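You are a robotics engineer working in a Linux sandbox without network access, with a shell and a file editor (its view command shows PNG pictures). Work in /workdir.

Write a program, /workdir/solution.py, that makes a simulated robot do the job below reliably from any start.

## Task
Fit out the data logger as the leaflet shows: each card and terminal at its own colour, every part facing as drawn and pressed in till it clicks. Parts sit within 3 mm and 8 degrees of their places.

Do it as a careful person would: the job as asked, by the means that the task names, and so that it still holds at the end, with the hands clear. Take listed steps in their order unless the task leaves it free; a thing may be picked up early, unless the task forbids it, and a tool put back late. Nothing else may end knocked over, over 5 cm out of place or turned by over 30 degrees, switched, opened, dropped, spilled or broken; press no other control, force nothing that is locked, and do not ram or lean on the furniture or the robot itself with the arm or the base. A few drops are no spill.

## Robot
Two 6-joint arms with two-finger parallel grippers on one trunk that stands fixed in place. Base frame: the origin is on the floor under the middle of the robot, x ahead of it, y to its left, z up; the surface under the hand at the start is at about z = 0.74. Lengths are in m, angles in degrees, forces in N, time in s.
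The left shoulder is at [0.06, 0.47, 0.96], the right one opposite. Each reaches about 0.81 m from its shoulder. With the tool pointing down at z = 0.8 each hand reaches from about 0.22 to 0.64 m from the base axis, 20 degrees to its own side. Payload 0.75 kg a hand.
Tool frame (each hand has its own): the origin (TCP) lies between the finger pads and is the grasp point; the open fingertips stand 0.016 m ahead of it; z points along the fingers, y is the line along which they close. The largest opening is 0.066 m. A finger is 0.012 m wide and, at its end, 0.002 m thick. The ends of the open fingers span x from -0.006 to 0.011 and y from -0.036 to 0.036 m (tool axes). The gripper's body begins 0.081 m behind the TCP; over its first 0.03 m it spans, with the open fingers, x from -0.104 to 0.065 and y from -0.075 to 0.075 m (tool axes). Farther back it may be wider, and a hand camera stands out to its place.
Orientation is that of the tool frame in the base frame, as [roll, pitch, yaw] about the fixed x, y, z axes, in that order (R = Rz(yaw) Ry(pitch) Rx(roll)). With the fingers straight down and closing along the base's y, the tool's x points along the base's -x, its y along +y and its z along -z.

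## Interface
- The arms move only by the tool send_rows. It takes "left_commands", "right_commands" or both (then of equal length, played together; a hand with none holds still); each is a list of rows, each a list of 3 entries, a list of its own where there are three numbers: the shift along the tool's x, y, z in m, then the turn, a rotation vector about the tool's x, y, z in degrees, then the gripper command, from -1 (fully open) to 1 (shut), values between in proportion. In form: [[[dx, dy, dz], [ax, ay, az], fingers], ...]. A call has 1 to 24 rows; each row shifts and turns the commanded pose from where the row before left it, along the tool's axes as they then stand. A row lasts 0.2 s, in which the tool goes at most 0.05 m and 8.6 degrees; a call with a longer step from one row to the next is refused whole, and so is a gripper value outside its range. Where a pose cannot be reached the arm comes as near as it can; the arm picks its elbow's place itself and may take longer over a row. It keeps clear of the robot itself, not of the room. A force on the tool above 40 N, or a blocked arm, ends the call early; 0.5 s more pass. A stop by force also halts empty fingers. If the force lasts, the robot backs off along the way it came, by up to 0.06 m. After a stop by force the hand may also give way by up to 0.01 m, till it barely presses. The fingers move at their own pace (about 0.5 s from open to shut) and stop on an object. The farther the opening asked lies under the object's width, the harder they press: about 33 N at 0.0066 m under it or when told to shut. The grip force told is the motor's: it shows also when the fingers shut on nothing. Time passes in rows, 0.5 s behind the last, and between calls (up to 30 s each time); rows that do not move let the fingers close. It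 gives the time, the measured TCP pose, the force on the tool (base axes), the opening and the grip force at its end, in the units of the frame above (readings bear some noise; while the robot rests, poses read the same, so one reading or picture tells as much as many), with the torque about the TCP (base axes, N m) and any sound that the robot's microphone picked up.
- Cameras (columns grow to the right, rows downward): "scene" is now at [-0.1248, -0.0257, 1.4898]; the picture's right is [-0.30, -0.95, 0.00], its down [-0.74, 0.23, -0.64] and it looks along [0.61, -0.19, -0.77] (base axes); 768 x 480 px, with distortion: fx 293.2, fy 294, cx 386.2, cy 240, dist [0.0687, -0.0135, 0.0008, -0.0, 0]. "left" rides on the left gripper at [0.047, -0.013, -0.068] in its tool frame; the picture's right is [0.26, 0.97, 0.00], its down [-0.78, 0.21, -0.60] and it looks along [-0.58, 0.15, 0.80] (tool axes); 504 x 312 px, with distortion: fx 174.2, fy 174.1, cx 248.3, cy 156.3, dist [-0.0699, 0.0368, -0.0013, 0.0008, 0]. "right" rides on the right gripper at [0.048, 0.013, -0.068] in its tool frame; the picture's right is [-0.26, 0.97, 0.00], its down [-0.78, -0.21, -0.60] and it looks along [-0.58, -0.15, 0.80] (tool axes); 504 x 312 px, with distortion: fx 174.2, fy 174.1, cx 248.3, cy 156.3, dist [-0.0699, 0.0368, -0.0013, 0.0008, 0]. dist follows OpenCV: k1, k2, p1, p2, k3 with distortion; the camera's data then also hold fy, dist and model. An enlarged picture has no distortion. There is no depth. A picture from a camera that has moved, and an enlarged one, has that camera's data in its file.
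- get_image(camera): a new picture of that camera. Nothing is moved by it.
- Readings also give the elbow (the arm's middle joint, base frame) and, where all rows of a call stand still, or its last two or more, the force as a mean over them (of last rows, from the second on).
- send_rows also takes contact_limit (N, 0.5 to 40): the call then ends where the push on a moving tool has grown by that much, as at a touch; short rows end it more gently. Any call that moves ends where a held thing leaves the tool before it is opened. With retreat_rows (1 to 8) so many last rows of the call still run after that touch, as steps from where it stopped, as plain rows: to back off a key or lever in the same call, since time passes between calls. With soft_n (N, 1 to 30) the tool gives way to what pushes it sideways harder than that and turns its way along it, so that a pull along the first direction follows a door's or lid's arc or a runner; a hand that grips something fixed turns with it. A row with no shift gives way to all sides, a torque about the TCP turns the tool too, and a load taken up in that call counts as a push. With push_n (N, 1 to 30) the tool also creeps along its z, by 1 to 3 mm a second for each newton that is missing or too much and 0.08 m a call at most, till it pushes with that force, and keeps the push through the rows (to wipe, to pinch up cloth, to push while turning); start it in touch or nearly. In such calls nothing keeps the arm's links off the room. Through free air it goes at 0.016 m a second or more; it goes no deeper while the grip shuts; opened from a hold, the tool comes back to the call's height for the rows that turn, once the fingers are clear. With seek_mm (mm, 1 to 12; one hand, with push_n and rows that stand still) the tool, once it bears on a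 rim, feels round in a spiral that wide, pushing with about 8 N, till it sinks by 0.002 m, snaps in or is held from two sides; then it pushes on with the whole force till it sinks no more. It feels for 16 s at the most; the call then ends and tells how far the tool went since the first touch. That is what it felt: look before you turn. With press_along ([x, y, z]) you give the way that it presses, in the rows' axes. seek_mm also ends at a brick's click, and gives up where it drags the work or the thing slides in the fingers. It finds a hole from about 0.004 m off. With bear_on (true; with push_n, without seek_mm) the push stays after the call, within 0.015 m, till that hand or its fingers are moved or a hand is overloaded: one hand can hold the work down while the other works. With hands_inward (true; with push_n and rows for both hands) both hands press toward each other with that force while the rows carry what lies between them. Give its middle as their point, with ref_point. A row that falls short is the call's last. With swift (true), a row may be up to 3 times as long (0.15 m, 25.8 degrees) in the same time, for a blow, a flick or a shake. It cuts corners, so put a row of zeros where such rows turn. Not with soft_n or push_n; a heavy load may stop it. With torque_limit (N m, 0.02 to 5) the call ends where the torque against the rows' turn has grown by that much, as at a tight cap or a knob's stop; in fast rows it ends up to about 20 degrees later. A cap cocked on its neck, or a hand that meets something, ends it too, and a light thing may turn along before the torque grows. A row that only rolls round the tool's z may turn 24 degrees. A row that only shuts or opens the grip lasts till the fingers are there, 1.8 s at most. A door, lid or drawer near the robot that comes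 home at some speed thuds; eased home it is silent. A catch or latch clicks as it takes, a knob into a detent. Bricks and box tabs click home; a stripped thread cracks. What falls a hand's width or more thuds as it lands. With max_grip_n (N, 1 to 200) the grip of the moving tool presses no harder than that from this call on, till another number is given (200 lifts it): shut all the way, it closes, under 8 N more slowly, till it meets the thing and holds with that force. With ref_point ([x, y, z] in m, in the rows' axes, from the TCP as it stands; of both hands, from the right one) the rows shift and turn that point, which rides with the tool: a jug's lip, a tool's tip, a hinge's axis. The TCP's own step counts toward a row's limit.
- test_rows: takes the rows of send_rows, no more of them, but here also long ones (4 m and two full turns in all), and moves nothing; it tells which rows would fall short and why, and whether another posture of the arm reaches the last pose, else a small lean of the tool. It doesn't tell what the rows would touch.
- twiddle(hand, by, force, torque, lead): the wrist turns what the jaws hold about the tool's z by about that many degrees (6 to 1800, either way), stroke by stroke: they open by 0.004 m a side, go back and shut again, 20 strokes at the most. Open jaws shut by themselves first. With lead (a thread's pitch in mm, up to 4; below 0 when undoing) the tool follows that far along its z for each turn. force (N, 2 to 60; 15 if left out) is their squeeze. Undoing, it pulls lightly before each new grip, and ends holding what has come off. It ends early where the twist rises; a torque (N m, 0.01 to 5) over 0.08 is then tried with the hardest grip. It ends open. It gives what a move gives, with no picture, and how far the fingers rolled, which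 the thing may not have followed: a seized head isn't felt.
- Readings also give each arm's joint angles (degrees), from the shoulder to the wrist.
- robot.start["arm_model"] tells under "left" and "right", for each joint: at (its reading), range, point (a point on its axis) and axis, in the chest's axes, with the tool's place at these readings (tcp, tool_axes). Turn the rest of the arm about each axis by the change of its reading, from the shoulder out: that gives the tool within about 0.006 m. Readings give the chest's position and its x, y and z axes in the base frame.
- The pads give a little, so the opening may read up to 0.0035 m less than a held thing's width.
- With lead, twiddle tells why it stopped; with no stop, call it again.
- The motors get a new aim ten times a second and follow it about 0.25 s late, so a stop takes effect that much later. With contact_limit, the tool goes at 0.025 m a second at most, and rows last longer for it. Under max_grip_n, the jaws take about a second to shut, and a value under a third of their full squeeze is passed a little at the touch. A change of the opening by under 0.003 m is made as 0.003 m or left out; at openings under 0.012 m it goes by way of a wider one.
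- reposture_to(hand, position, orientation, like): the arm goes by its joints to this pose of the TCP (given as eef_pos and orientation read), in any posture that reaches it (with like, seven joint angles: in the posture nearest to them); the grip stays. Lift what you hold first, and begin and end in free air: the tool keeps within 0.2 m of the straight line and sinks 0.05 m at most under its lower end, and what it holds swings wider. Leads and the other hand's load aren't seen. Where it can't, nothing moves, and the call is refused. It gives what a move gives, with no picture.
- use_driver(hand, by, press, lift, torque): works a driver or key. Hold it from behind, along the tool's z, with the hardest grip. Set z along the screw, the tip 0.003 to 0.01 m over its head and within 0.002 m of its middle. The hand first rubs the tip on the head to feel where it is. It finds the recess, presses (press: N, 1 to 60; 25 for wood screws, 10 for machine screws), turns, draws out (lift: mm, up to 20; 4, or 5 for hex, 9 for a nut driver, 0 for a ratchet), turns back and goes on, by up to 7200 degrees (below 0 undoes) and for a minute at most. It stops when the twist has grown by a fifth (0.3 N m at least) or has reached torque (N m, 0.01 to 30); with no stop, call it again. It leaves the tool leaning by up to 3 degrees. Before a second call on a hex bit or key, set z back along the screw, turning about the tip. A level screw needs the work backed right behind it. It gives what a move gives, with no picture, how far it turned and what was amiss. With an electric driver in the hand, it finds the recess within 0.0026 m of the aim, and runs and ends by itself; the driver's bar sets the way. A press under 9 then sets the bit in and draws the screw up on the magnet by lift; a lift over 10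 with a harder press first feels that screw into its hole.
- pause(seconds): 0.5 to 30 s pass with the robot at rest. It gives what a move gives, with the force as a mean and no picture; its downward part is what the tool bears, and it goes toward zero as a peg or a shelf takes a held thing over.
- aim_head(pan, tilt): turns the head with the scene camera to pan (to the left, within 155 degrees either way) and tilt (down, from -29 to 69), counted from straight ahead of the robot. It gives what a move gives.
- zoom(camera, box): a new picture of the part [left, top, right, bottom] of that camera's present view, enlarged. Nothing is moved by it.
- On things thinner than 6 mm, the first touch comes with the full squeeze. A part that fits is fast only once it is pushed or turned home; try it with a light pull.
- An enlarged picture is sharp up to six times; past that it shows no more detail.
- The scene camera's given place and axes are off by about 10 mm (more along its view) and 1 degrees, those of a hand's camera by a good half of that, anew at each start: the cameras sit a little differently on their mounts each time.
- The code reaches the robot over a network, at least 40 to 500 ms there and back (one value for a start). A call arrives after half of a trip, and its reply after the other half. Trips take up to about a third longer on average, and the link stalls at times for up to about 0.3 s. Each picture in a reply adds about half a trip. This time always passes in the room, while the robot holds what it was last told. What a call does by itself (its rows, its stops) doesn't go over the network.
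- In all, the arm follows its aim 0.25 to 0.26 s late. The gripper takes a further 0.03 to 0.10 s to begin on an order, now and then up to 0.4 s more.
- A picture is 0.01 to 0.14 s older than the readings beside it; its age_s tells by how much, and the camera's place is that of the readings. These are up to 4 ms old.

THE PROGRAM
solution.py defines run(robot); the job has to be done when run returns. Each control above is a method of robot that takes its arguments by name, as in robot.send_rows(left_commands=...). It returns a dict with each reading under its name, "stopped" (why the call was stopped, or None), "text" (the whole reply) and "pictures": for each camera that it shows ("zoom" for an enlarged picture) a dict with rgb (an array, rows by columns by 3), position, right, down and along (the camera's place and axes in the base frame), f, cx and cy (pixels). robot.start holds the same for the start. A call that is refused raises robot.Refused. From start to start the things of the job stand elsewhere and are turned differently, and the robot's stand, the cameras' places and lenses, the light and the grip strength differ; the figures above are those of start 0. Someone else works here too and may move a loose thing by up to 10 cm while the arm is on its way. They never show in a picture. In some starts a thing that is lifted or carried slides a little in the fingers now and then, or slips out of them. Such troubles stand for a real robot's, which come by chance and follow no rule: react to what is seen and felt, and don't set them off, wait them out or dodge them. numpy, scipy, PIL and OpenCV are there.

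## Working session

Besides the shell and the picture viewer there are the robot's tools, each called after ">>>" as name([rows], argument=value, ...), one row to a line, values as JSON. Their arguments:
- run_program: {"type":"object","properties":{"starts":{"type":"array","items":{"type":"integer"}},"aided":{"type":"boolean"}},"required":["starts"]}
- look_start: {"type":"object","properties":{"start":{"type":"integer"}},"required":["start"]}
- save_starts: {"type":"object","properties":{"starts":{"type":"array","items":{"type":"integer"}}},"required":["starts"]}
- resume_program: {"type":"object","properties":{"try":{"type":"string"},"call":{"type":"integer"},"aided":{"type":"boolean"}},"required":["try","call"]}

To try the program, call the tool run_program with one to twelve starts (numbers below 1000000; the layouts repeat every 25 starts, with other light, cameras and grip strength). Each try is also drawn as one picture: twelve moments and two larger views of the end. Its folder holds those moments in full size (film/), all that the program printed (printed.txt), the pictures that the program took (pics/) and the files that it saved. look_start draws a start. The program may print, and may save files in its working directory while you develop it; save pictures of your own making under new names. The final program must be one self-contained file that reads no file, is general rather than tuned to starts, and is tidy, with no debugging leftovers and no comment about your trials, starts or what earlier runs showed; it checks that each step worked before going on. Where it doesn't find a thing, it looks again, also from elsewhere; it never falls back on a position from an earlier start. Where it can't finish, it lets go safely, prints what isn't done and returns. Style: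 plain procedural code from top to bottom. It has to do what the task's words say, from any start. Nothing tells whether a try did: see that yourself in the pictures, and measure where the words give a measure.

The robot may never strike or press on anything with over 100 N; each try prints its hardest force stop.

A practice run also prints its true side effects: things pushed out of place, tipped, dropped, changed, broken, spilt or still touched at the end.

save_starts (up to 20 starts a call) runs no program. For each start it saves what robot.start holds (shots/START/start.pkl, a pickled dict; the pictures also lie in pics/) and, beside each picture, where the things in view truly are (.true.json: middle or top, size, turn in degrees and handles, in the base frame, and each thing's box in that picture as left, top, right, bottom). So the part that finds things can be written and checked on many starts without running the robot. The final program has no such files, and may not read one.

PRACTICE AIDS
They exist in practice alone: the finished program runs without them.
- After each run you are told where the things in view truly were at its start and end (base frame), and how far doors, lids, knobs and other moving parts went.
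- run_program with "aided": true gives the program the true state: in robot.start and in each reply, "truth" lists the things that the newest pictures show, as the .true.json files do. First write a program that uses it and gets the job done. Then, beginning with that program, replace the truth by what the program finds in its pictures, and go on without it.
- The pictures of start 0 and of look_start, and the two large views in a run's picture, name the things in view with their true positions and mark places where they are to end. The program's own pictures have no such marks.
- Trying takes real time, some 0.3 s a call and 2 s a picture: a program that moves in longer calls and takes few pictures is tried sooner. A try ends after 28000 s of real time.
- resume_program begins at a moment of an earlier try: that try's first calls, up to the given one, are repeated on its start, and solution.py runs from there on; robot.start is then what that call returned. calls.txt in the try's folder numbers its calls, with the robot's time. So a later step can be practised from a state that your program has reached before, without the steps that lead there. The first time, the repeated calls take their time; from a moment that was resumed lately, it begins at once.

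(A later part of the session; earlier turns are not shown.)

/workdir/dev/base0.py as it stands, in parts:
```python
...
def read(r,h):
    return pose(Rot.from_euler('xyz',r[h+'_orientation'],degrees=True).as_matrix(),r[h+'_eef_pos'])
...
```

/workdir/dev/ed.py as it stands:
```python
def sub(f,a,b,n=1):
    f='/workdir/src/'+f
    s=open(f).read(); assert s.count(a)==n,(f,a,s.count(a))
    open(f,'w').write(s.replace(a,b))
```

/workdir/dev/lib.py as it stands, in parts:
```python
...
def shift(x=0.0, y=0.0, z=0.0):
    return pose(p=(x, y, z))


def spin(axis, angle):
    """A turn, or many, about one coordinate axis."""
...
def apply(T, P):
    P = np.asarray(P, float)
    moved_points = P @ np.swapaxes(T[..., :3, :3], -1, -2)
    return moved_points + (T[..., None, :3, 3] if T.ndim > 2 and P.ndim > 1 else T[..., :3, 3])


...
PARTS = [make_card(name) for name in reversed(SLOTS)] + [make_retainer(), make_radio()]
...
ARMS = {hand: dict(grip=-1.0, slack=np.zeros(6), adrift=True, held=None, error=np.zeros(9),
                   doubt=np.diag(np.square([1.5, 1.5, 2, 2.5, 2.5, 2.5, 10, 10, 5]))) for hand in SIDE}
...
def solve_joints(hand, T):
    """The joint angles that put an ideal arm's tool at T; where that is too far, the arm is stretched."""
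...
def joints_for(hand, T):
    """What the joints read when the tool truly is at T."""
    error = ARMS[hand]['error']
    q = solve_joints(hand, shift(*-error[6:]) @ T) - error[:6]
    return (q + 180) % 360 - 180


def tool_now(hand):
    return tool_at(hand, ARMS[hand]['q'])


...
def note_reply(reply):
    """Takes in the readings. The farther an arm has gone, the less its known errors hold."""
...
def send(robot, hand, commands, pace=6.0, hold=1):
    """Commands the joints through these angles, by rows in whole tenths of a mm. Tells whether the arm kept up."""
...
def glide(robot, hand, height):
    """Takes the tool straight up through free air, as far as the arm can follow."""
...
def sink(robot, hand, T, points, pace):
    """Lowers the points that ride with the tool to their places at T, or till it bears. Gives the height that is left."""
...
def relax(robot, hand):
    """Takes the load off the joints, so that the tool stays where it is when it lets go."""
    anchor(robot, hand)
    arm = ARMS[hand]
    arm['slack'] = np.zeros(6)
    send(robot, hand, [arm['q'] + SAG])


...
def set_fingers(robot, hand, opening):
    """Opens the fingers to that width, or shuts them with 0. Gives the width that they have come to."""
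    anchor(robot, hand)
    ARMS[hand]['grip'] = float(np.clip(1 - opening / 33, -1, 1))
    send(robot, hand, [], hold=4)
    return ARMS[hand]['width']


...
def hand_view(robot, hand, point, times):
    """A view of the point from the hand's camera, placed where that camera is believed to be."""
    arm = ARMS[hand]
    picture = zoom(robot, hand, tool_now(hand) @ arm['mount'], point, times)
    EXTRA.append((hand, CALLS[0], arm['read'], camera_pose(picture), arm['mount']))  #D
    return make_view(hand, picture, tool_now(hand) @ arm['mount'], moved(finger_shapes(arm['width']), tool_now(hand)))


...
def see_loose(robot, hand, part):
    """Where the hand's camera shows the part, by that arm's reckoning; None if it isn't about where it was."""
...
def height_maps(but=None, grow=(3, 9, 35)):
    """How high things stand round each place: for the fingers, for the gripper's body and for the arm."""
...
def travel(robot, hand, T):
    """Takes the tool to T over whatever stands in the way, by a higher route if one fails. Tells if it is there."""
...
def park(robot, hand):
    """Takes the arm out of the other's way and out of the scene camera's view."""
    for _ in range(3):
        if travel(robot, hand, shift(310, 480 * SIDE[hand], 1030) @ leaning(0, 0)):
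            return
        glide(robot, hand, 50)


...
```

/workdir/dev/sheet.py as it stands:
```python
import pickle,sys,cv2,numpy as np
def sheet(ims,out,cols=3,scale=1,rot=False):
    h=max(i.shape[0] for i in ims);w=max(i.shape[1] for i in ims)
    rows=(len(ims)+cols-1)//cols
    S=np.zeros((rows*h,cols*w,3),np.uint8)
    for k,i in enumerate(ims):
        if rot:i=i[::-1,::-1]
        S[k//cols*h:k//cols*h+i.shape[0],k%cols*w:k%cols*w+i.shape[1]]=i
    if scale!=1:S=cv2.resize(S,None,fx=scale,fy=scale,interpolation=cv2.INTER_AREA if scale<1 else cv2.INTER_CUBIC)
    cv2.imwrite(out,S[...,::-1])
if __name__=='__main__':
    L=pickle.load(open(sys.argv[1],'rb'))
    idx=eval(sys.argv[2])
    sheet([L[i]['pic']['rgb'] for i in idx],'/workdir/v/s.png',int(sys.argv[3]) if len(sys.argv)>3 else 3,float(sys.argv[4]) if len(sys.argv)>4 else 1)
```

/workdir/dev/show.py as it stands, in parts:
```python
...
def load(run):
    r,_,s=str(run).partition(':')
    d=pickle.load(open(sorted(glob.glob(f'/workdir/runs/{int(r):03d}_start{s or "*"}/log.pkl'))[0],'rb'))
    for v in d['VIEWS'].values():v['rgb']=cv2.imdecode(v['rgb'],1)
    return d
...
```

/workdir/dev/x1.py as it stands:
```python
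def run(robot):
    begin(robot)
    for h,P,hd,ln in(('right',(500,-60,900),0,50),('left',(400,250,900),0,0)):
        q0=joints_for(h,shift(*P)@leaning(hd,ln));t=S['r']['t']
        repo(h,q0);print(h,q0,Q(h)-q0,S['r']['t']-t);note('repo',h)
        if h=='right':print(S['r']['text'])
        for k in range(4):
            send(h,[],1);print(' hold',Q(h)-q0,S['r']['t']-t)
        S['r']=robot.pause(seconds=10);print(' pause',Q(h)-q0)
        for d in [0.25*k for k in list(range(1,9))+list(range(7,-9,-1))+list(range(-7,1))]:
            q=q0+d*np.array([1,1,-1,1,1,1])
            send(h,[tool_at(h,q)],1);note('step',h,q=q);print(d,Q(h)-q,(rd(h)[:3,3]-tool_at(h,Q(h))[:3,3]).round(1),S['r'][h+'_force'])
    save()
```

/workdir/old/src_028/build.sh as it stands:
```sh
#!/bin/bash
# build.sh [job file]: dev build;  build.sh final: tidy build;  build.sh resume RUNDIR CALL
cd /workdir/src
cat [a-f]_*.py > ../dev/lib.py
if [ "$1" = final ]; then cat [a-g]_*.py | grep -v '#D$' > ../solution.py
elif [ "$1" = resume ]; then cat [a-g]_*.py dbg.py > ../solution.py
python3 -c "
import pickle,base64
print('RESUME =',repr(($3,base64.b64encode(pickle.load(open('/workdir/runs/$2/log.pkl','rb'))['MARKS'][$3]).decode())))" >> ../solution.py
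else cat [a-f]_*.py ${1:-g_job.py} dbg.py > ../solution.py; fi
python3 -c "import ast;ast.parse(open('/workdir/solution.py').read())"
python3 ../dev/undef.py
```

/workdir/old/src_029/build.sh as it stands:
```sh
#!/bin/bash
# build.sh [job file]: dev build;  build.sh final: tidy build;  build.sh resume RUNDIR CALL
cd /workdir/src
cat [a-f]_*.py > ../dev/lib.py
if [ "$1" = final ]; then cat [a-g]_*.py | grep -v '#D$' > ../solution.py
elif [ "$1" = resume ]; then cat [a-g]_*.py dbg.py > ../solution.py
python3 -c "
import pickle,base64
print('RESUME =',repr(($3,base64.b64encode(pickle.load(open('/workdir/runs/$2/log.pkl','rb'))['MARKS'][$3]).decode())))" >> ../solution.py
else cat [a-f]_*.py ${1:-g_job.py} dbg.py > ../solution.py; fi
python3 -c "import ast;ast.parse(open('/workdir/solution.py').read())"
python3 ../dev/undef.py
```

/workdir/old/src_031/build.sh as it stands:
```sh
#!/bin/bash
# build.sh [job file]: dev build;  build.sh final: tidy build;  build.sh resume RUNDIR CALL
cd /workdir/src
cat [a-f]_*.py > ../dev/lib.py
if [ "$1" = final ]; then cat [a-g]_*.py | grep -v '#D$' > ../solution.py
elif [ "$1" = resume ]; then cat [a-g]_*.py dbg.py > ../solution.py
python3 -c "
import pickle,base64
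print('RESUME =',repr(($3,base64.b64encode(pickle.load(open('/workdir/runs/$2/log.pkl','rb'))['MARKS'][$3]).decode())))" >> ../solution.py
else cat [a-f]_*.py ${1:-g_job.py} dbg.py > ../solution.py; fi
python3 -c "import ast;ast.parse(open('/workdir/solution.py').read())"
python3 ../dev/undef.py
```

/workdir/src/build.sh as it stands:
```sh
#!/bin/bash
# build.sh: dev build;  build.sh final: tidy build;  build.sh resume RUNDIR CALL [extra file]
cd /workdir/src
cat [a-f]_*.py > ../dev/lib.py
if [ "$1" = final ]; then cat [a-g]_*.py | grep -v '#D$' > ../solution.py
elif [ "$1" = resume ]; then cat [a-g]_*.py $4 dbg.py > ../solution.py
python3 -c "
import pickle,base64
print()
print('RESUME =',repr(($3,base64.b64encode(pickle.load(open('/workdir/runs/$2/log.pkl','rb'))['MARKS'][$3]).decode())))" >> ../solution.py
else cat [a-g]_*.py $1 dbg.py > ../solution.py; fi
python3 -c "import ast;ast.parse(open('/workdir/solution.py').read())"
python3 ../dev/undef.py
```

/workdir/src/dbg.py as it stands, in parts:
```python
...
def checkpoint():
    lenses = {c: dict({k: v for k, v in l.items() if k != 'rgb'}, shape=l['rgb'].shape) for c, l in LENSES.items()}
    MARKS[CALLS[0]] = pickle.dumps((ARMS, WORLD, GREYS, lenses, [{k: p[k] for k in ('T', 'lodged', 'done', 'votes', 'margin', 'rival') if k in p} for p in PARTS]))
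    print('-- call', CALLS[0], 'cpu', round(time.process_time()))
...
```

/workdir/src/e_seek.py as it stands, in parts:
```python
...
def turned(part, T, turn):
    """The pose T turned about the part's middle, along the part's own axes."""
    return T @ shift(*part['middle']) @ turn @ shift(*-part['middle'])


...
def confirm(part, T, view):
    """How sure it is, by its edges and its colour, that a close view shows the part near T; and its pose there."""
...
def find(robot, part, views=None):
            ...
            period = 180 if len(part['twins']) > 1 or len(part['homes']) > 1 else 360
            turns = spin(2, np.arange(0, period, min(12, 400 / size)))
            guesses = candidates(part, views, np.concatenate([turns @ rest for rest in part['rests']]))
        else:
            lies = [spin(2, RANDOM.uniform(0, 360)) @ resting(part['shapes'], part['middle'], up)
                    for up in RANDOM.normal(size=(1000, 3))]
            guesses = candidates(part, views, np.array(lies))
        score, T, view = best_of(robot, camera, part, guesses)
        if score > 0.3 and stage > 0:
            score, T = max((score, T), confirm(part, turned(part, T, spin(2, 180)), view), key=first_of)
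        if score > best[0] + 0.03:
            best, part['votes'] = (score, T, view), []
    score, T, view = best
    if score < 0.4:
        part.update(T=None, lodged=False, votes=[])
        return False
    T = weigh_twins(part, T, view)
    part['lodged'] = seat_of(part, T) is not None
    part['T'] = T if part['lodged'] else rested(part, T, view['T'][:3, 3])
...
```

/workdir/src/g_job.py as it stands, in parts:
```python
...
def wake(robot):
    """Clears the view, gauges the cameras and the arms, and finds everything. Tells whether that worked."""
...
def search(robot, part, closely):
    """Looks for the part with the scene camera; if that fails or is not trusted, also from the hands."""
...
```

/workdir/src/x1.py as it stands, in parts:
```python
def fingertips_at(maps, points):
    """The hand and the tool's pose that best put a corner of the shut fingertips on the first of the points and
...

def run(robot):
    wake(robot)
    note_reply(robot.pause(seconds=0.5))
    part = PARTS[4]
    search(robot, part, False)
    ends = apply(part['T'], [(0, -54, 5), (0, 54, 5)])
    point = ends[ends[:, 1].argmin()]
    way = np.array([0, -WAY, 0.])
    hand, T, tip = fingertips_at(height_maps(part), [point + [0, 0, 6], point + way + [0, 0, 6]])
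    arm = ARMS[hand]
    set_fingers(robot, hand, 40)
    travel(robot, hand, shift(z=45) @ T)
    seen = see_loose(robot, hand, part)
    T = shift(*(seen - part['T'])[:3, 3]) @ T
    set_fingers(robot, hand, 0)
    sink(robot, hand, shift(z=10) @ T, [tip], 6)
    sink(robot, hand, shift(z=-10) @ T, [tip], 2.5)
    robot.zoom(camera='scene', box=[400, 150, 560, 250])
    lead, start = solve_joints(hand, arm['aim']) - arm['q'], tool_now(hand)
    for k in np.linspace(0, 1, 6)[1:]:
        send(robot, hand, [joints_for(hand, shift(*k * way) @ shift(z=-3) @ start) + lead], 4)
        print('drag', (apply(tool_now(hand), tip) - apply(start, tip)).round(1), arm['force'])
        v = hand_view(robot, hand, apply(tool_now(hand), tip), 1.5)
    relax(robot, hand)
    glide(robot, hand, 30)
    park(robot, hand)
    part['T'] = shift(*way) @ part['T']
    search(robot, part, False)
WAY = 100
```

View /workdir/runs/032_start20/film.png

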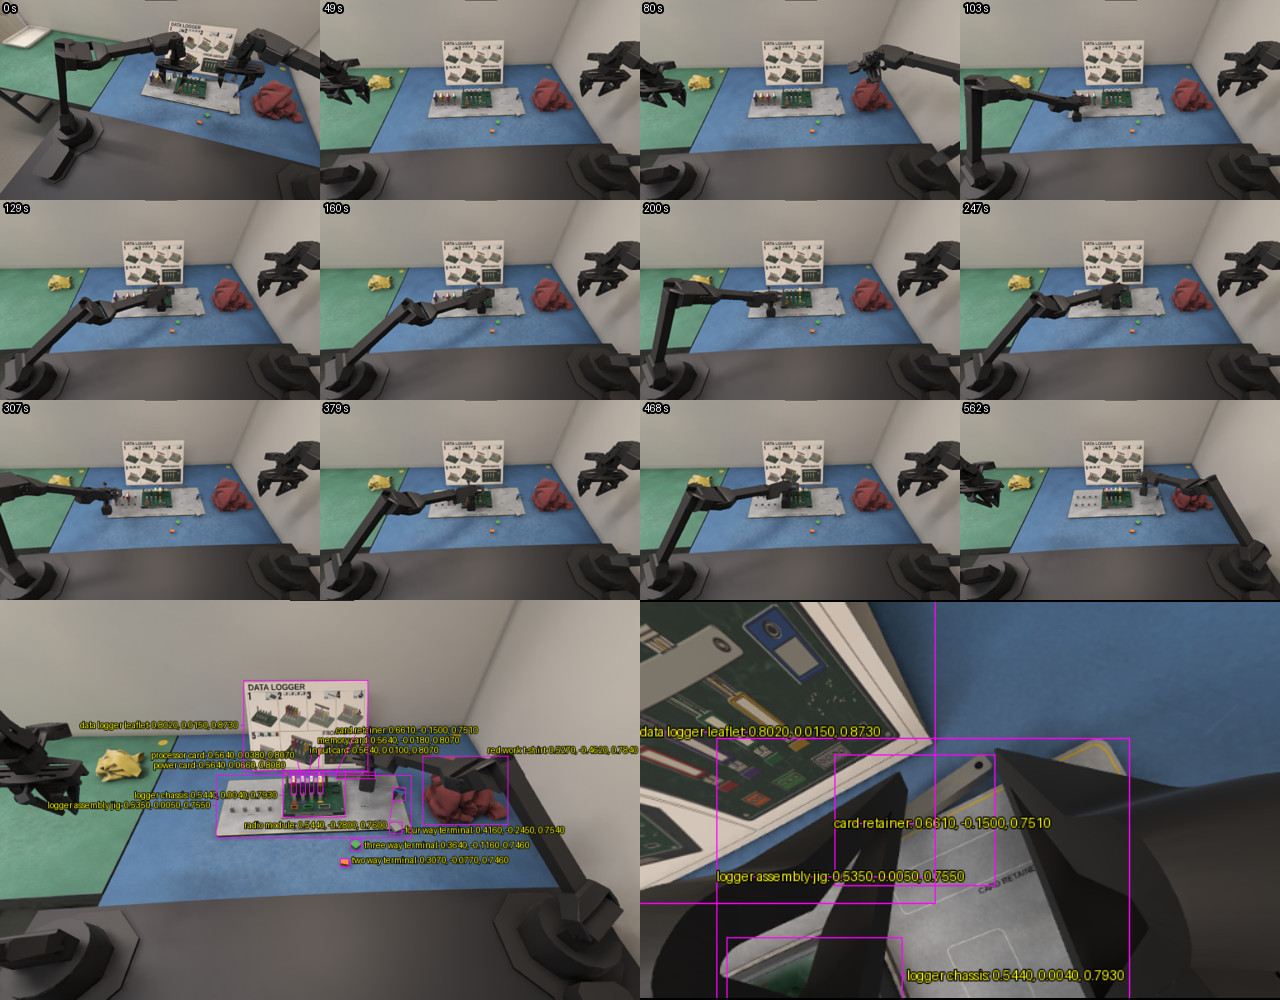

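```bash
cd /workdir; cat dev/show.py | head -40; cd dev; python3 - <<'E'
import pickle
d=pickle.load(open('/workdir/runs/032_start20/log.pkl','rb'))
for i,l in enumerate(d['LOG']): print(i,l['by'],l['part'],round(l['r']['score'],2),l['r']['T'][:3,3].round(), l['views'][0]['id'])
E
```

```text
import pickle,sys,glob,cv2,numpy as np
from sheet import sheet
def load(run):
    r,_,s=str(run).partition(':')
    d=pickle.load(open(sorted(glob.glob(f'/workdir/runs/{int(r):03d}_start{s or "*"}/log.pkl'))[0],'rb'))
    for v in d['VIEWS'].values():v['rgb']=cv2.imdecode(v['rgb'],1)
    return d
def tile(d,i,scale=1.0,first=False):
    l=d['LOG'][i];out=[]
    for v in l['views']:
        im=d['VIEWS'][v['id']]['rgb'];s=scale*504/im.shape[1]*1.3
        im=cv2.resize(im,None,fx=s,fy=s,interpolation=cv2.INTER_CUBIC)
        for key,col in(('uv0',(0,255,255)),('uv',(255,0,255)))[0 if first else 1:]:
            for u,w in (v[key]+.5)*s-.5:cv2.circle(im,(int(u*16),int(w*16)),10,col,-1,cv2.LINE_AA,4)
        cv2.putText(im,f"{i} {l['by']} {l['r']['score']:.2f}",(4,16),0,.5,(255,255,0),1,cv2.LINE_AA);out.append(im)
    return out
if __name__=='__main__':
    d=load(sys.argv[1]);idx=eval(sys.argv[2]);cols=int(sys.argv[3]) if len(sys.argv)>3 else 3
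    sheet(sum((tile(d,i,float(sys.argv[4]) if len(sys.argv)>4 else 1,len(sys.argv)>5) for i in idx),[]),'/workdir/v/s.png',cols)
0 track_chassis None 0.55 [550. -11. 748.] 0
1 confirm card retainer 0.27 [441.  -2. 743.] 3
2 confirm card retainer 0.52 [436.  -1. 739.] 3
3 confirm card retainer 0.42 [431. -15. 738.] 3
4 confirm card retainer 0.65 [428. -15. 739.] 3
5 confirm card retainer 0.39 [ 643. -205.  748.] 4
6 confirm card retainer 0.49 [ 640. -207.  753.] 4
7 confirm card retainer 0.14 [ 424. -231.  749.] 5
8 confirm card retainer 0.49 [ 424. -229.  746.] 5
9 confirm card retainer 0.13 [ 662. -204.  744.] 4
10 confirm card retainer 0.32 [ 665. -207.  747.] 4
11 confirm card retainer 0.26 [ 672. -166.  750.] 4
12 confirm card retainer 0.51 [ 672. -167.  748.] 4
13 confirm card retainer 0.28 [228. -95. 751.] 6
14 confirm card retainer 0.29 [228. -94. 753.] 6
15 confirm card retainer 0.34 [ 543. -112.  749.] 7
16 confirm card retainer 0.38 [ 545. -111.  753.] 7
17 confirm card retainer 0.3 [ 669. -139.  750.] 8
18 confirm card retainer 0.42 [ 669. -139.  749.] 8
19 confirm card retainer 0.29 [ 225. -290.  753.] 9
20 confirm card retainer 0.29 [ 226. -290.  754.] 9
21 confirm card retainer 0.28 [233. -63. 754.] 6
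22 confirm card retainer 0.29 [233. -63. 754.] 6
23 confirm card retainer 0.36 [ 656. -140.  745.] 8
24 confirm card retainer 0.36 [ 656. -140.  745.] 8
25 confirm card retainer 0.41 [431.  34. 739.] 3
26 confirm card retainer 0.57 [434.  35. 736.] 3
27 confirm card retainer 0.33 [ 645. -204.  755.] 4
28 confirm card retainer 0.51 [ 645. -206.  753.] 4
29 confirm card retainer 0.51 [ 673. -167.  747.] 4
30 confirm card retainer 0.51 [ 673. -167.  747.] 4
31 see_loose card retainer 0.35 [ 666. -167.  763.] 11
```

```bash
cd /workdir/dev; python3 show.py 32:20 "[12,6,18,31]" 2 1.2 >/dev/null 2>&1; ls -la ../v/s.png
```

```text
-rw-r--r-- 1 agent agent 1974980 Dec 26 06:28 ../v/s.png
```

View /workdir/v/s.png

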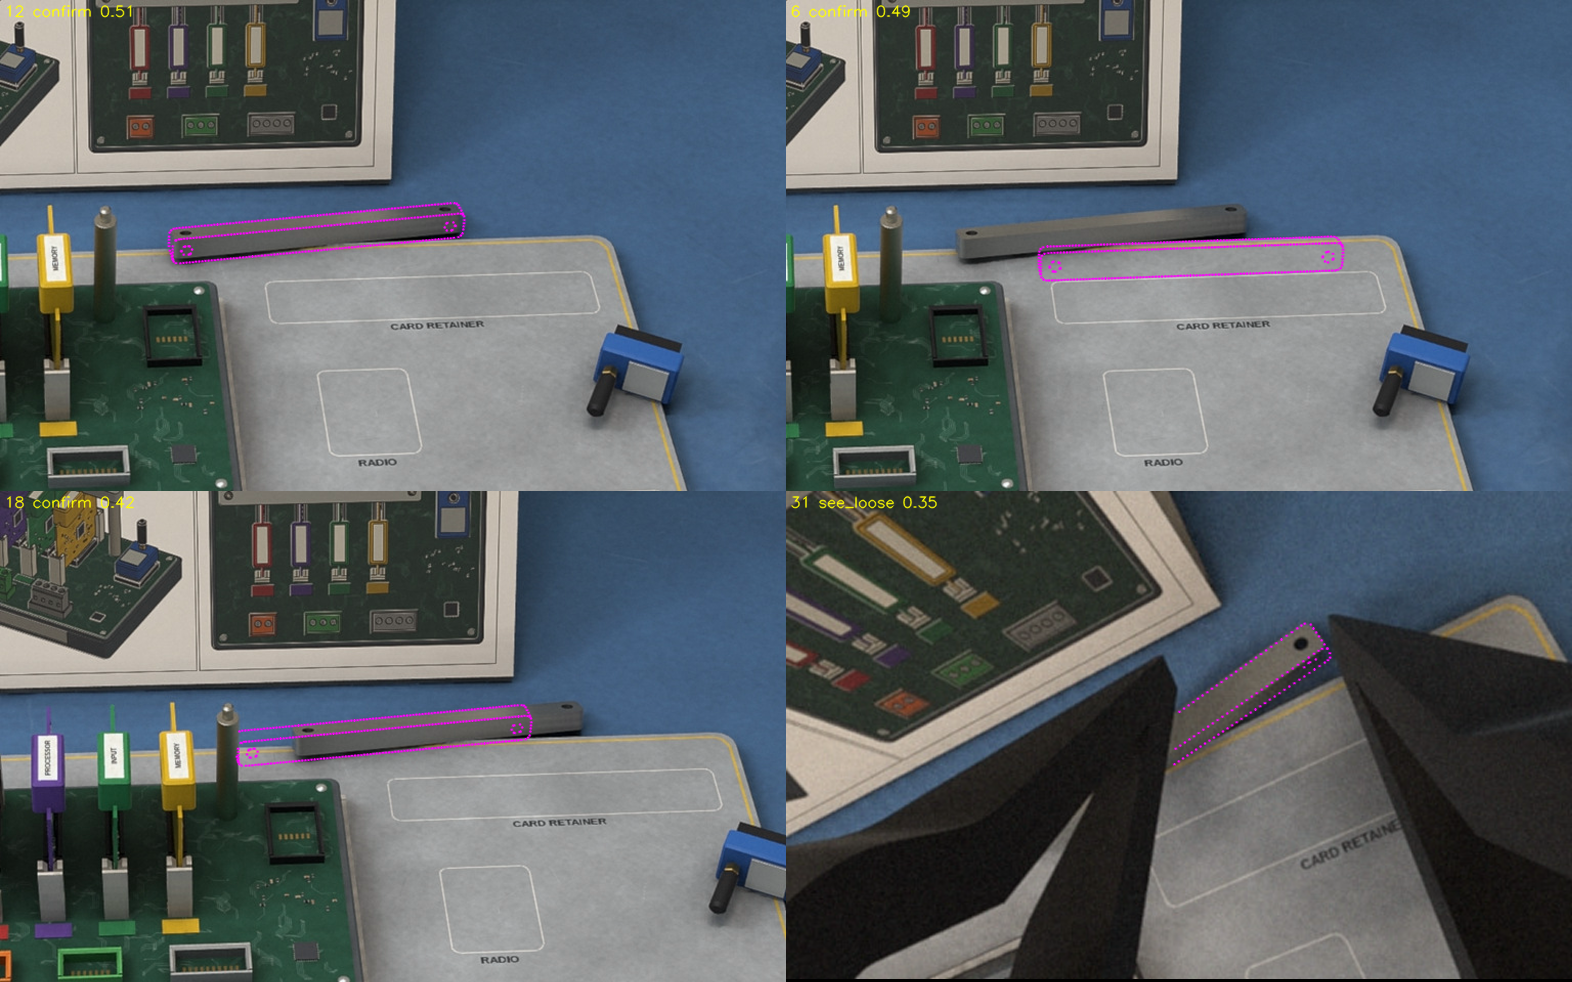

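```bash
cd /workdir/src; PYTHONPATH=../dev python3 - <<'E'
from ed import sub
sub('e_seek.py', """        if score > 0.3 and stage > 0:
            score, T = max((score, T), confirm(part, turned(part, T, spin(2, 180)), view), key=first_of)
""", """        for turn in (spin(2, 180), spin(1, 90)):
            if score > 0.3 and stage > 0:
                score, T = max((score, T), confirm(part, turned(part, T, turn), view), key=first_of)
""")
E
./build.sh resume 031_start20 438 x1.py
```

```text
unused globals ['make_card', 'make_terminal']
```

>>> resume_program(try="031_start20", call=438)

```text
start 20: the program ran to its end; ended at 630 s after 54 calls; force stops 0; side effects: none; picture: runs/033_start20/film.png
truly, at the start (base frame, m): power card middle [0.543, 0.187, 0.785], turned -90.0 degrees; processor card middle [0.543, 0.267, 0.785], turned -90.0 degrees; input card middle [0.543, 0.147, 0.785], turned -90.0 degrees; memory card middle [0.543, 0.227, 0.785], turned -90.0 degrees; card retainer middle [0.657, -0.15, 0.752], turned 100.0 degrees; radio module middle [0.544, -0.279, 0.76], turned -42.0 degrees; two way terminal middle [0.307, -0.077, 0.746], turned -13.0 degrees; three way terminal middle [0.364, -0.116, 0.746], turned 131.0 degrees; four way terminal middle [0.416, -0.245, 0.754], turned 23.0 degrees; logger chassis middle [0.543, 0.005, 0.793], turned -90.0 degrees; logger assembly jig middle [0.535, 0.005, 0.755], turned -90.0 degrees
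truly, at the end (base frame, m): power card middle [0.564, 0.066, 0.808], turned -90.0 degrees; processor card middle [0.564, 0.038, 0.807], turned -90.0 degrees; input card middle [0.564, 0.01, 0.807], turned -90.0 degrees; memory card middle [0.563, -0.018, 0.807], turned -89.0 degrees; card retainer middle [0.666, -0.15, 0.745], turned 92.0 degrees; radio module middle [0.544, -0.28, 0.76], turned -42.0 degrees; two way terminal middle [0.307, -0.077, 0.746], turned -13.0 degrees; three way terminal middle [0.364, -0.116, 0.746], turned 131.0 degrees; four way terminal middle [0.416, -0.245, 0.754], turned 23.0 degrees; red work t-shirt middle [0.527, -0.462, 0.784], its own corners (two of the hem, then the upper outer ends) [[0.433, -0.47, 0.743], [0.537, -0.444, 0.742], [0.446, -0.587, 0.752], [0.459, -0.403, 0.741]], the middle of its top edge [0.636, -0.494, 0.744], 12% lying open
                                                                                                                                                                                                                                                                                                                                                                                                                                                                                                                                                                                                                                                                                                                                                                                                                                                                                                                                                                                                                                                                                                                                                                                                                                                                                                                                                                                                                                                                                                                                                        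                                                                                                                                                                                                                                                                                                                                                                                                                                                                                                                                                                                                                                                                                                                                                                                                                                                                                                   .
cpu 66 pictures 23 calls 492 not done ['card retainer', 'radio module', 'two way terminal', 'three way terminal', 'four way terminal']
```

```bash
cd /workdir; cut -c1-200 runs/033_start20/printed.txt | head -80; ls runs/033_start20/pics | grep png
```

```text
 [0] [1]  scores card retainer [0.19 0.35 0.37 0.17 0.14 0.39 0.05 0.1  0.07 0.13 0.03 0.23 0.05 0.33]
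  found card retainer 0.64 [ 667.1 -166.6  750.3] [-176.  -11.   32.] False inf
tips 1.4078415785472496 [[ 0.74 -0.26  0.62 -8.23]
 [-0.2  -0.97 -0.17  2.21]
 [ 0.64  0.   -0.77 13.74]
 [ 0.    0.    0.    1.  ]]
  travel right [  33.   56.   56.  -40.   45. -111.] lift [0. 0. 0. 0.] short 0.0
 [33]  seen [-2.6 -1.4 -1.2 -0.  -0.6  1. ] [0.59] 0.54
    sink [ 2.9 33.5] [ 2.7  1.  33.5] [-0.   0.1 -0.1] [0.1 1.2 2.8] [-0.1 -0.3 -0.5 -0.3  0.2  0.3]
    sink [ 1.9 26.7] [ 1.2 -1.5 26.7] [-0.4  0.4 -0.8] [-1.4 -0.8  2.5] [ 0.1 -0.3 -0.6  0.1  0.  -0.4]
    sink [ 1.1 21. ] [ 0.8 -0.8 21. ] [-0.3  0.7 -0.6] [-1.9 -0.5  2.5] [ 0.1 -0.4 -0.4 -0.2 -0.2 -0.1]
    sink [ 1.1 12.8] [-0.8 -0.8 12.8] [-0.3  1.  -0.5] [-6.  -2.8  2.7] [ 0.2 -0.4 -0.6 -0.3 -0.1 -0.2]
    sink [0.6 6.1] [-0.6 -0.2  6.1] [-0.6  0.9 -0.1] [-2.1 -0.7  2.1] [ 0.1 -0.5 -0.6 -0.2 -0.1 -0. ]
    sink [0.7 1.7] [-0.7 -0.2  1.7] [-0.6  0.9 -0.1] [-4.3 -3.7  2.1] [-0.  -0.5 -0.5 -0.3 -0.5  0.4]
    sink [0.7 0.7] [0.5 0.5 0.7] [-0.2  0.5 -0.3] [-2.8 -1.8  2.7] [-0.  -0.5 -0.4 -0.1 -0.3 -0.1]
    sink [ 0.7 18.1] [ 0.3  0.7 18.1] [-0.2  0.5 -0.2] [-2.8 -2.1  2.3] [-0.  -0.5 -0.5 -0.  -0.1 -0.1]
    sink [ 1.4 16.7] [ 0.8  1.1 16.7] [-0.1  0.3 -0.1] [-5.1 -3.   2.5] [-0.  -0.4 -0.5 -0.   0.1 -0.1]
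    sink [ 1.2 13.4] [-0.4  1.1 13.4] [-0.   0.7 -0.1] [-3.5 -1.8  2.1] [-0.  -0.4 -0.5 -0.6  0.1  0.3]
    sink [ 1.2 11.1] [-0.5  1.  11.1] [-0.   0.7 -0.2] [-2.9 -0.9  1.8] [-0.1 -0.4 -0.4 -0.8 -0.   0.5]
    sink [0.9 9.7] [ 0.8 -0.5  9.7] [-0.4  0.2 -0.3] [-3.  -2.1  3.6] [-0.1 -0.4 -0.4 -0.1 -0.1 -0. ]
    sink [0.9 8.9] [ 0.8 -0.4  8.9] [-0.4  0.3 -0.3] [-2.9 -2.6  3.2] [-0.  -0.3 -0.3 -0.2 -0.3  0.2]
    sink [1.3 5.2] [ 0.1 -1.3  5.2] [-0.4  0.4 -0.5] [-2.3 -0.3  3.9] [ 0.  -0.4 -0.3  0.  -0.4 -0.1]
    sink [1. 5.] [ 0.7 -0.7  5. ] [-0.2  0.3 -0.2] [-3.6 -1.3  5.4] [ 0.1 -0.2 -0.3 -0.2 -0.4  0.3]
drag [-1.1 -2.1 -0. ] [8.3 7.4 5.9]
drag [ -3.9 -14.4  -0.1] [6.6 7.3 5.3]
drag [ -0.1 -58.7  -9.7] [6.2 3.2 3. ]
drag [ -2.2 -60.4  -8.9] [11.4  8.2 -0.3]
drag [ -2.5 -77.   -8.4] [10.4  9.2  1.2]
  glid 30 [ 1.2  1.1 32.2] [ 0.4 -0.3 -0. ] 74.0
  travel right [  0. -21. 117.   0.  84.  -2.] lift [-11.   0.   0.   0.] short 0.0
 [34] [35]  scores card retainer [0.03]
  scores card retainer [0.48 0.63 0.13 0.51 0.12 0.23]
  found card retainer 0.64 [ 670.9 -166.9  745.8] [   1.    1. -178.] False inf
                                                                                                                                                                                                        
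cpu 66 pictures 23 calls 492 not done ['card retainer', 'radio module', 'two way terminal', 'three way terminal', 'four way terminal']
484_zoom.png
485_zoom.png
486_zoom.png
487_zoom.png
489_zoom.png
490_zoom.png
491_zoom.png
492_zoom.png
493_zoom.png
494_zoom.png
495_zoom.png
499_zoom.png
500_zoom.png
518_zoom.png
520_zoom.png
522_zoom.png
524_zoom.png
526_zoom.png
528_zoom.png
534_zoom.png
535_zoom.png
536_zoom.png
537_zoom.png
538_zoom.png
```

```bash
cd /workdir/dev; python3 - <<'E'
import cv2
from sheet import sheet
ims=[cv2.cvtColor(cv2.imread(f'/workdir/runs/033_start20/pics/{n}_zoom.png'),cv2.COLOR_BGR2RGB) for n in (500,518,520,522,524,526)]
ims=[cv2.resize(i,(660,408)) for i in ims]
sheet(ims,'/workdir/v/s.png',2)
E
```

```text
(no output)
```

View /workdir/v/s.png

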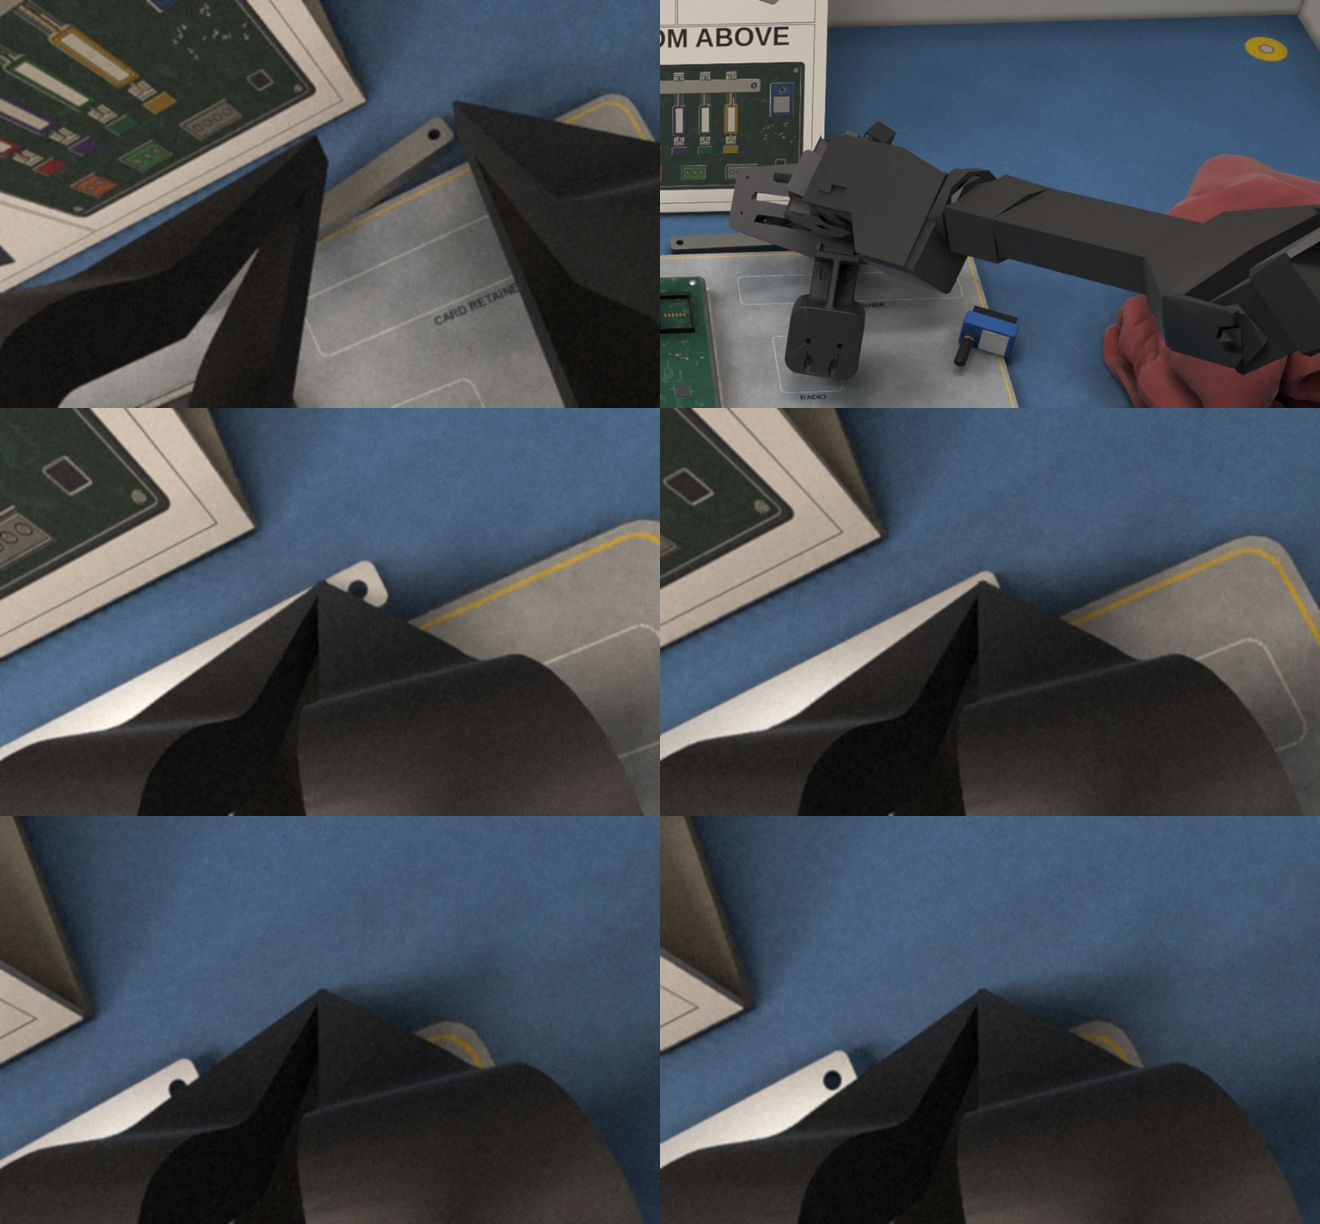

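```bash
cd /workdir/src; python3 - <<'E'
s=open('x1.py').read()
s=s[:s.index('def run')]+'''def run(robot):
    wake(robot)
    note_reply(robot.pause(seconds=0.5))
    part = PARTS[4]
    for attempt in range(3):
        checkpoint()
        search(robot, part, False)
        ends = np.array([(0, y, z) for y in (-66, 66) for z in (0, 10)])
        local = ends[(apply(part['T'], ends) @ [0, -1, 5]).argmax()]
        point = apply(part['T'], local)
        way = np.array([0, -WAY, 0.])
        hand, T, tip = fingertips_at(height_maps(part), [point + [0, 0, 1], point + way + [0, 0, 1]])
        arm = ARMS[hand]
        set_fingers(robot, hand, 60)
        travel(robot, hand, shift(z=30) @ T)
        seen = see_loose(robot, hand, part)
        if seen is None:
            park(robot, hand)
            continue
        T = shift(*apply(seen, local) - point) @ T
        set_fingers(robot, hand, 0)
        sink(robot, hand, shift(z=4) @ T, [tip], 6)
        hand_view(robot, hand, apply(tool_now(hand), tip), 3)
        sink(robot, hand, shift(z=-12) @ T, [tip], 2.5)
        hand_view(robot, hand, apply(tool_now(hand), tip), 3)
        lead, start = solve_joints(hand, arm['aim']) - arm['q'], tool_now(hand)
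        for k in np.linspace(0, 1, 4)[1:]:
            send(robot, hand, [joints_for(hand, shift(*k * way) @ shift(z=-2) @ start) + lead], 4)
            print('drag', (apply(tool_now(hand), tip) - apply(start, tip)).round(1), arm['force'])
            v = hand_view(robot, hand, apply(tool_now(hand), tip), 3)
        relax(robot, hand)
        glide(robot, hand, 30)
        park(robot, hand)
    search(robot, part, False)
WAY = 45
'''
open('x1.py','w').write(s)
E
./build.sh resume 031_start20 438 x1.py
```

```text
unused globals ['make_card', 'make_terminal']
```

>>> resume_program(try="031_start20", call=438)

```text
start 20: the program ran to its end; ended at 729 s after 127 calls; force stops 0; side effects: none; picture: runs/034_start20/film.png
truly, at the start (base frame, m): power card middle [0.543, 0.187, 0.785], turned -90.0 degrees; processor card middle [0.543, 0.267, 0.785], turned -90.0 degrees; input card middle [0.543, 0.147, 0.785], turned -90.0 degrees; memory card middle [0.543, 0.227, 0.785], turned -90.0 degrees; card retainer middle [0.657, -0.15, 0.752], turned 100.0 degrees; radio module middle [0.544, -0.279, 0.76], turned -42.0 degrees; two way terminal middle [0.307, -0.077, 0.746], turned -13.0 degrees; three way terminal middle [0.364, -0.116, 0.746], turned 131.0 degrees; four way terminal middle [0.416, -0.245, 0.754], turned 23.0 degrees; logger chassis middle [0.543, 0.005, 0.793], turned -90.0 degrees; logger assembly jig middle [0.535, 0.005, 0.755], turned -90.0 degrees
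truly, at the end (base frame, m): power card middle [0.564, 0.066, 0.808], turned -90.0 degrees; processor card middle [0.564, 0.038, 0.807], turned -90.0 degrees; input card middle [0.564, 0.01, 0.807], turned -90.0 degrees; memory card middle [0.564, -0.018, 0.807], turned -89.0 degrees; card retainer middle [0.662, -0.193, 0.745], turned 90.0 degrees; radio module middle [0.544, -0.28, 0.76], turned -42.0 degrees; two way terminal middle [0.307, -0.077, 0.746], turned -13.0 degrees; three way terminal middle [0.364, -0.116, 0.746], turned 131.0 degrees; four way terminal middle [0.416, -0.245, 0.754], turned 23.0 degrees; red work t-shirt middle [0.527, -0.462, 0.784], its own corners (two of the hem, then the upper outer ends) [[0.433, -0.47, 0.743], [0.537, -0.444, 0.742], [0.446, -0.587, 0.752], [0.459, -0.403, 0.741]], the middle of its top edge [0.636, -0.494, 0.744], 12% lying open
                                                                                                                                                                                                                                                                                                                                                                                                                                                                                                                                                                                                                                                                                                                                                                                                                                                                                                                                                                                                                                                                                                                                                                                                                                                                                                                                                                                                                                                                                                                                                       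                                                                                                                                                                                                                                                                                                                                                                                                                                                                                                                                                                                                                                                                                                                                                                                                                                                                                                   .
cpu 102 pictures 49 calls 565 not done ['card retainer', 'radio module', 'two way terminal', 'three way terminal', 'four way terminal']
```

```bash
cd /workdir; cut -c1-160 runs/034_start20/printed.txt | grep -v '^    sink' | head -80; ls runs/034_start20/pics | grep png | tr '\n' ' '
```

```text
-- call 439 cpu 1
 [0] [1]  scores card retainer [0.2  0.35 0.37 0.18 0.18 0.38 0.04 0.1  0.1  0.04 0.13 0.25 0.05 0.34]
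  found card retainer 0.63 [ 667.3 -166.7  750.2] [-176.  -11.   32.] False inf
tips 0.761916465047762 [[ 0.75  0.5   0.43 -5.2 ]
 [ 0.43 -0.87  0.25 -3.  ]
 [ 0.5   0.   -0.87 15.01]
 [ 0.    0.    0.    1.  ]]
  travel right [ 21.  54.  58.   8.  38. 164.] lift [ 0.  0. -5.  0.] short 0.0
 [33]  seen [ 0.1 -3.4  1.5  0.2 -0.5  0.6] [0.65] 0.66
drag [-1.7 -0.9 -0.5] [7.9 5.2 7. ]
drag [-6.4 -5.  -2.2] [10.1  7.4  5.2]
drag [ -7.8 -15.8  -2. ] [8.5 7.6 5.4]
  glid 30 [ 0.1  0.1 30.3] [-0.  -0.1  0. ] 63.0
  travel right [  0. -21. 117.   0.  84.  -2.] lift [-11.   0.   0.   0.] short 0.0
-- call 482 cpu 36
 [34] [35]  scores card retainer [0.24]
  scores card retainer [0.6  0.64 0.57 0.19 0.11]
  found card retainer 0.64 [ 669.  -179.4  745.7] [ 0. -1.  1.] False inf
tips 0.723276681717186 [[-0.84 -0.26  0.48 -1.45]
 [-0.22  0.97  0.13 -0.39]
 [-0.5   0.   -0.87 17.61]
 [ 0.    0.    0.    1.  ]]
  travel right [23. 53. 61. -5. 36. 10.] lift [ 0.  0. -5.  0.] short 0.0
 [51]  seen [ 2.2 -2.8  0.2 -1.  -0.8 -1.5] [0.66] 0.65
drag [ 0.3 -0.3 -0.2] [6.1 5.1 8.1]
drag [-1.6 -5.6 -0. ] [9.3 7.7 5.3]
drag [ -3.3 -14.9  -0.1] [8.2 8.8 5.6]
  glid 30 [-1.2 -1.3 27.9] [-0.3  0.3 -0.1] 66.0
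  travel right [  0. -21. 117.   0.  84.  -2.] lift [-5.  0.  0.  0.] short 0.0
-- call 522 cpu 67
 [52] [53]  scores card retainer [0.55]
  found card retainer 0.55 [ 667.1 -192.5  745.5] [-0. -1. -1.] False inf
tips 0.7199999999999996 [[-0.87  0.    0.5  -1.5 ]
 [ 0.    1.    0.   -0.  ]
 [-0.5   0.   -0.87 17.61]
 [ 0.    0.    0.    1.  ]]
  travel right [ 25.  52.  62. -18.  39.  34.] lift [ 0.  0. -5.  0.] short 0.0
 [55]  seen [ 4.4 -3.2 -4.  -0.2 -3.5 -0.4] [0.69] 0.65
drag [-0.  -0.2 -0.2] [7.5 5.5 6.2]
drag [-4.2 -3.4 -2.4] [8.5 8.7 3.6]
drag [ -3.8 -20.   -2.4] [7.3 8.5 5.3]
  glid 30 [-0.4 -0.5 29. ] [-0.2  0.2 -0. ] 67.0
  travel right [  0. -21. 117.   0.  84.  -2.] lift [-5.  0.  0.  0.] short 0.0
 [56] [57]  scores card retainer [0.28]
  scores card retainer [0.57 0.35 0.29 0.35 0.46 0.18 0.03 0.14 0.02 0.46 0.58 0.04 0.04 0.08]
  found card retainer 0.59 [ 666.5 -210.   745.9] [ 0. -0. -0.] False inf
                                                                                                                                                                
cpu 102 pictures 49 calls 565 not done ['card retainer', 'radio module', 'two way terminal', 'three way terminal', 'four way terminal']
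484_zoom.png 485_zoom.png 486_zoom.png 487_zoom.png 489_zoom.png 490_zoom.png 491_zoom.png 492_zoom.png 493_zoom.png 494_zoom.png 499_zoom.png 500_zoom.png 508_zoom.png 516_zoom.png 519_zoom.png 521_zoom.png 523_zoom.png 529_zoom.png 530_zoom.png 531_zoom.png 532_zoom.png 533_zoom.png 539_zoom.png 540_zoom.png 551_zoom.png 558_zoom.png 560_zoom.png 562_zoom.png 564_zoom.png 571_zoom.png 572_zoom.png 577_zoom.png 578_zoom.png 588_zoom.png 591_zoom.png 593_zoom.png 595_zoom.png 597_zoom.png 604_zoom.png 605_zoom.png 606_zoom.png 607_zoom.png 608_zoom.png 609_zoom.png 610_zoom.png 611_zoom.png 612_zoom.png 613_zoom.png 614_zoom.png 
```

```bash
cd /workdir; cat dev/pl.py; for r in runs/028_* runs/029_* runs/031_*; do echo $r; grep -h -A12 'plan card retainer' $r/printed.txt | grep -E 'plan card retainer' | cut -c1-120; done
```

```text
import sys,pickle,time,numpy as np
sys.path.insert(0,'/workdir/dev');sys.path.insert(0,'/workdir')
from show import load
from solution import *
def restore(d,call):
    arms,world,greys,lenses,parts=pickle.loads(d['MARKS'][call])
    ARMS.update(arms);WORLD.update(world);GREYS.update(greys)
    for p,q in zip(PARTS,parts):p.update(q)
def options(part,n=8):
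    maps=height_maps(part);t=time.time()
    C=np.array([grip_costs(part,maps,part['T'],spare_for(s),s) for s in SKEWS]);print('time',round(time.time()-t,1))
    seen=set()
    for k in np.argsort(C.ravel())[:3000]:
        s,c=divmod(k,C.shape[1]);side,g=divmod(c,len(part['grips']));hand=list(SIDE)[side]
        if not np.isfinite(C[s,c]) or len(seen)>=n:break
        G=part['grips'][g];tool=skewed(part['T']@G,SKEWS[s]);key=(tuple(apply(G,TIP).round()),abs(SKEWS[s][0]),abs(SKEWS[s][1]),abs(SKEWS[s][2]))
        if key in seen:continue
        seen.add(key);q=joints_for(hand,tool)
        print('  ',round(C[s,c],1),hand,g,SKEWS[s],'tips',apply(inv(WORLD['chassis'])@tool,TIP).round(),'along',tool[:3,2].round(2),'closing',tool[:3,1].round(2),'xup',tool[2,0].round(2),'q',q.round(),'room',np.round(room(maps,hand,q[None],14+spare_for(SKEWS[s])),1).ravel())
if __name__=='__main__':
    R=PARTS[4]
    for run,call,i in (('031:20',438,217),('028:5',499,269)):
        d=load(run);restore(d,call);R['T']=d['LOG'][i]['r']['T'];print(run);options(R);plan(R,[])
        C=WORLD['chassis'];y=apply(inv(C),middle_of(R))[1]
        for x in (118.5,122,130):
            R['T']=C@shift(x,y,-8);print('flat at',x);options(R,3)
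runs/028_start0
  plan card retainer 12.0 0.0 (0, 0) [320.   0. 740.]
  plan card retainer 6.7 2.8 (0, 0) home
runs/028_start1
  plan card retainer 17.5 5.8 (0, 20) [330. -60. 740.]
  plan card retainer 6.7 2.9 (0, 0) home
runs/028_start10
  plan card retainer 11.5 0.0 (0, 0) [320.   0. 740.]
  plan card retainer 6.3 2.7 (0, 0) home
runs/028_start11
  plan card retainer 11.3 2.2 (0, 0) home
runs/028_start2
  plan card retainer 12.7 0.3 (0, 0) [330.  60. 740.]
  plan card retainer 7.2 2.8 (0, 0) home
runs/028_start5
  plan card retainer 21.6 9.8 (-42, -10) [330.  60. 740.]
  plan card retainer inf inf (0, 0) home
  plan card retainer inf inf (0, 0) home
  plan card retainer inf inf (0, 0) home
  plan card retainer inf inf (0, 0) home
runs/028_start7
  plan card retainer 3.3 0.8 (0, 0) home
runs/028_start9
  plan card retainer 16.3 1.7 (0, 0) [320.   0. 740.]
  plan card retainer 9.5 3.3 (0, 0) home
runs/029_start12
  plan card retainer 14.9 3.3 (0, 10) [320.   0. 740.]
  plan card retainer 6.5 2.8 (0, 0) home
runs/029_start13
runs/029_start14
  plan card retainer 11.5 0.0 (0, 0) [320.   0. 740.]
  plan card retainer 8.2 2.1 (0, 0) home
  plan card retainer 7.7 2.3 (0, 0) home
runs/029_start15
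  plan card retainer 16.7 0.1 (0, 0) [330.  60. 740.]
  plan card retainer 11.2 2.2 (0, 0) home
runs/029_start16
  plan card retainer 10.3 2.0 (0, 0) home
runs/029_start17
  plan card retainer 15.3 0.2 (0, 0) [330.  60. 740.]
  plan card retainer 9.8 2.8 (0, 0) home
  plan card retainer 8.6 2.6 (0, 0) home
runs/029_start18
  plan card retainer 13.3 0.0 (0, 0) [320.   0. 740.]
  plan card retainer 8.1 2.7 (0, 0) home
runs/031_start13
  plan card retainer 6.7 2.0 (0, 0) home
runs/031_start19
  plan card retainer 10.5 0.0 (0, 0) [320.   0. 740.]
  plan card retainer 5.0 2.1 (0, 0) home
  plan card retainer 5.6 1.9 (0, 0) home
runs/031_start20
  plan card retainer 24.3 12.2 (-42, -10) [340. 150. 740.]
  plan card retainer inf inf (0, 0) home
  plan card retainer 5.7 2.2 (0, 0) home
runs/031_start21
  plan card retainer 16.2 0.3 (0, 0) [330.  60. 740.]
  plan card retainer 10.5 2.6 (0, 0) home
runs/031_start22
  plan card retainer 11.7 0.0 (0, 0) [320.   0. 740.]
  plan card retainer 8.1 2.6 (0, 0) home
runs/031_start23
  plan card retainer 13.4 1.8 (0, -10) [330. -60. 740.]
  plan card retainer 6.6 2.8 (0, 0) home
  plan card retainer 9.0 3.3 (0, 0) home
runs/031_start24
  plan card retainer 13.2 1.0 (0, 0) [ 340. -250.  740.]
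  plan card retainer 13.8 2.0 (0, 10) [ 340. -250.  740.]
  plan card retainer 6.3 2.4 (0, 0) home
  plan card retainer 8.4 4.2 (0, 0) home
```

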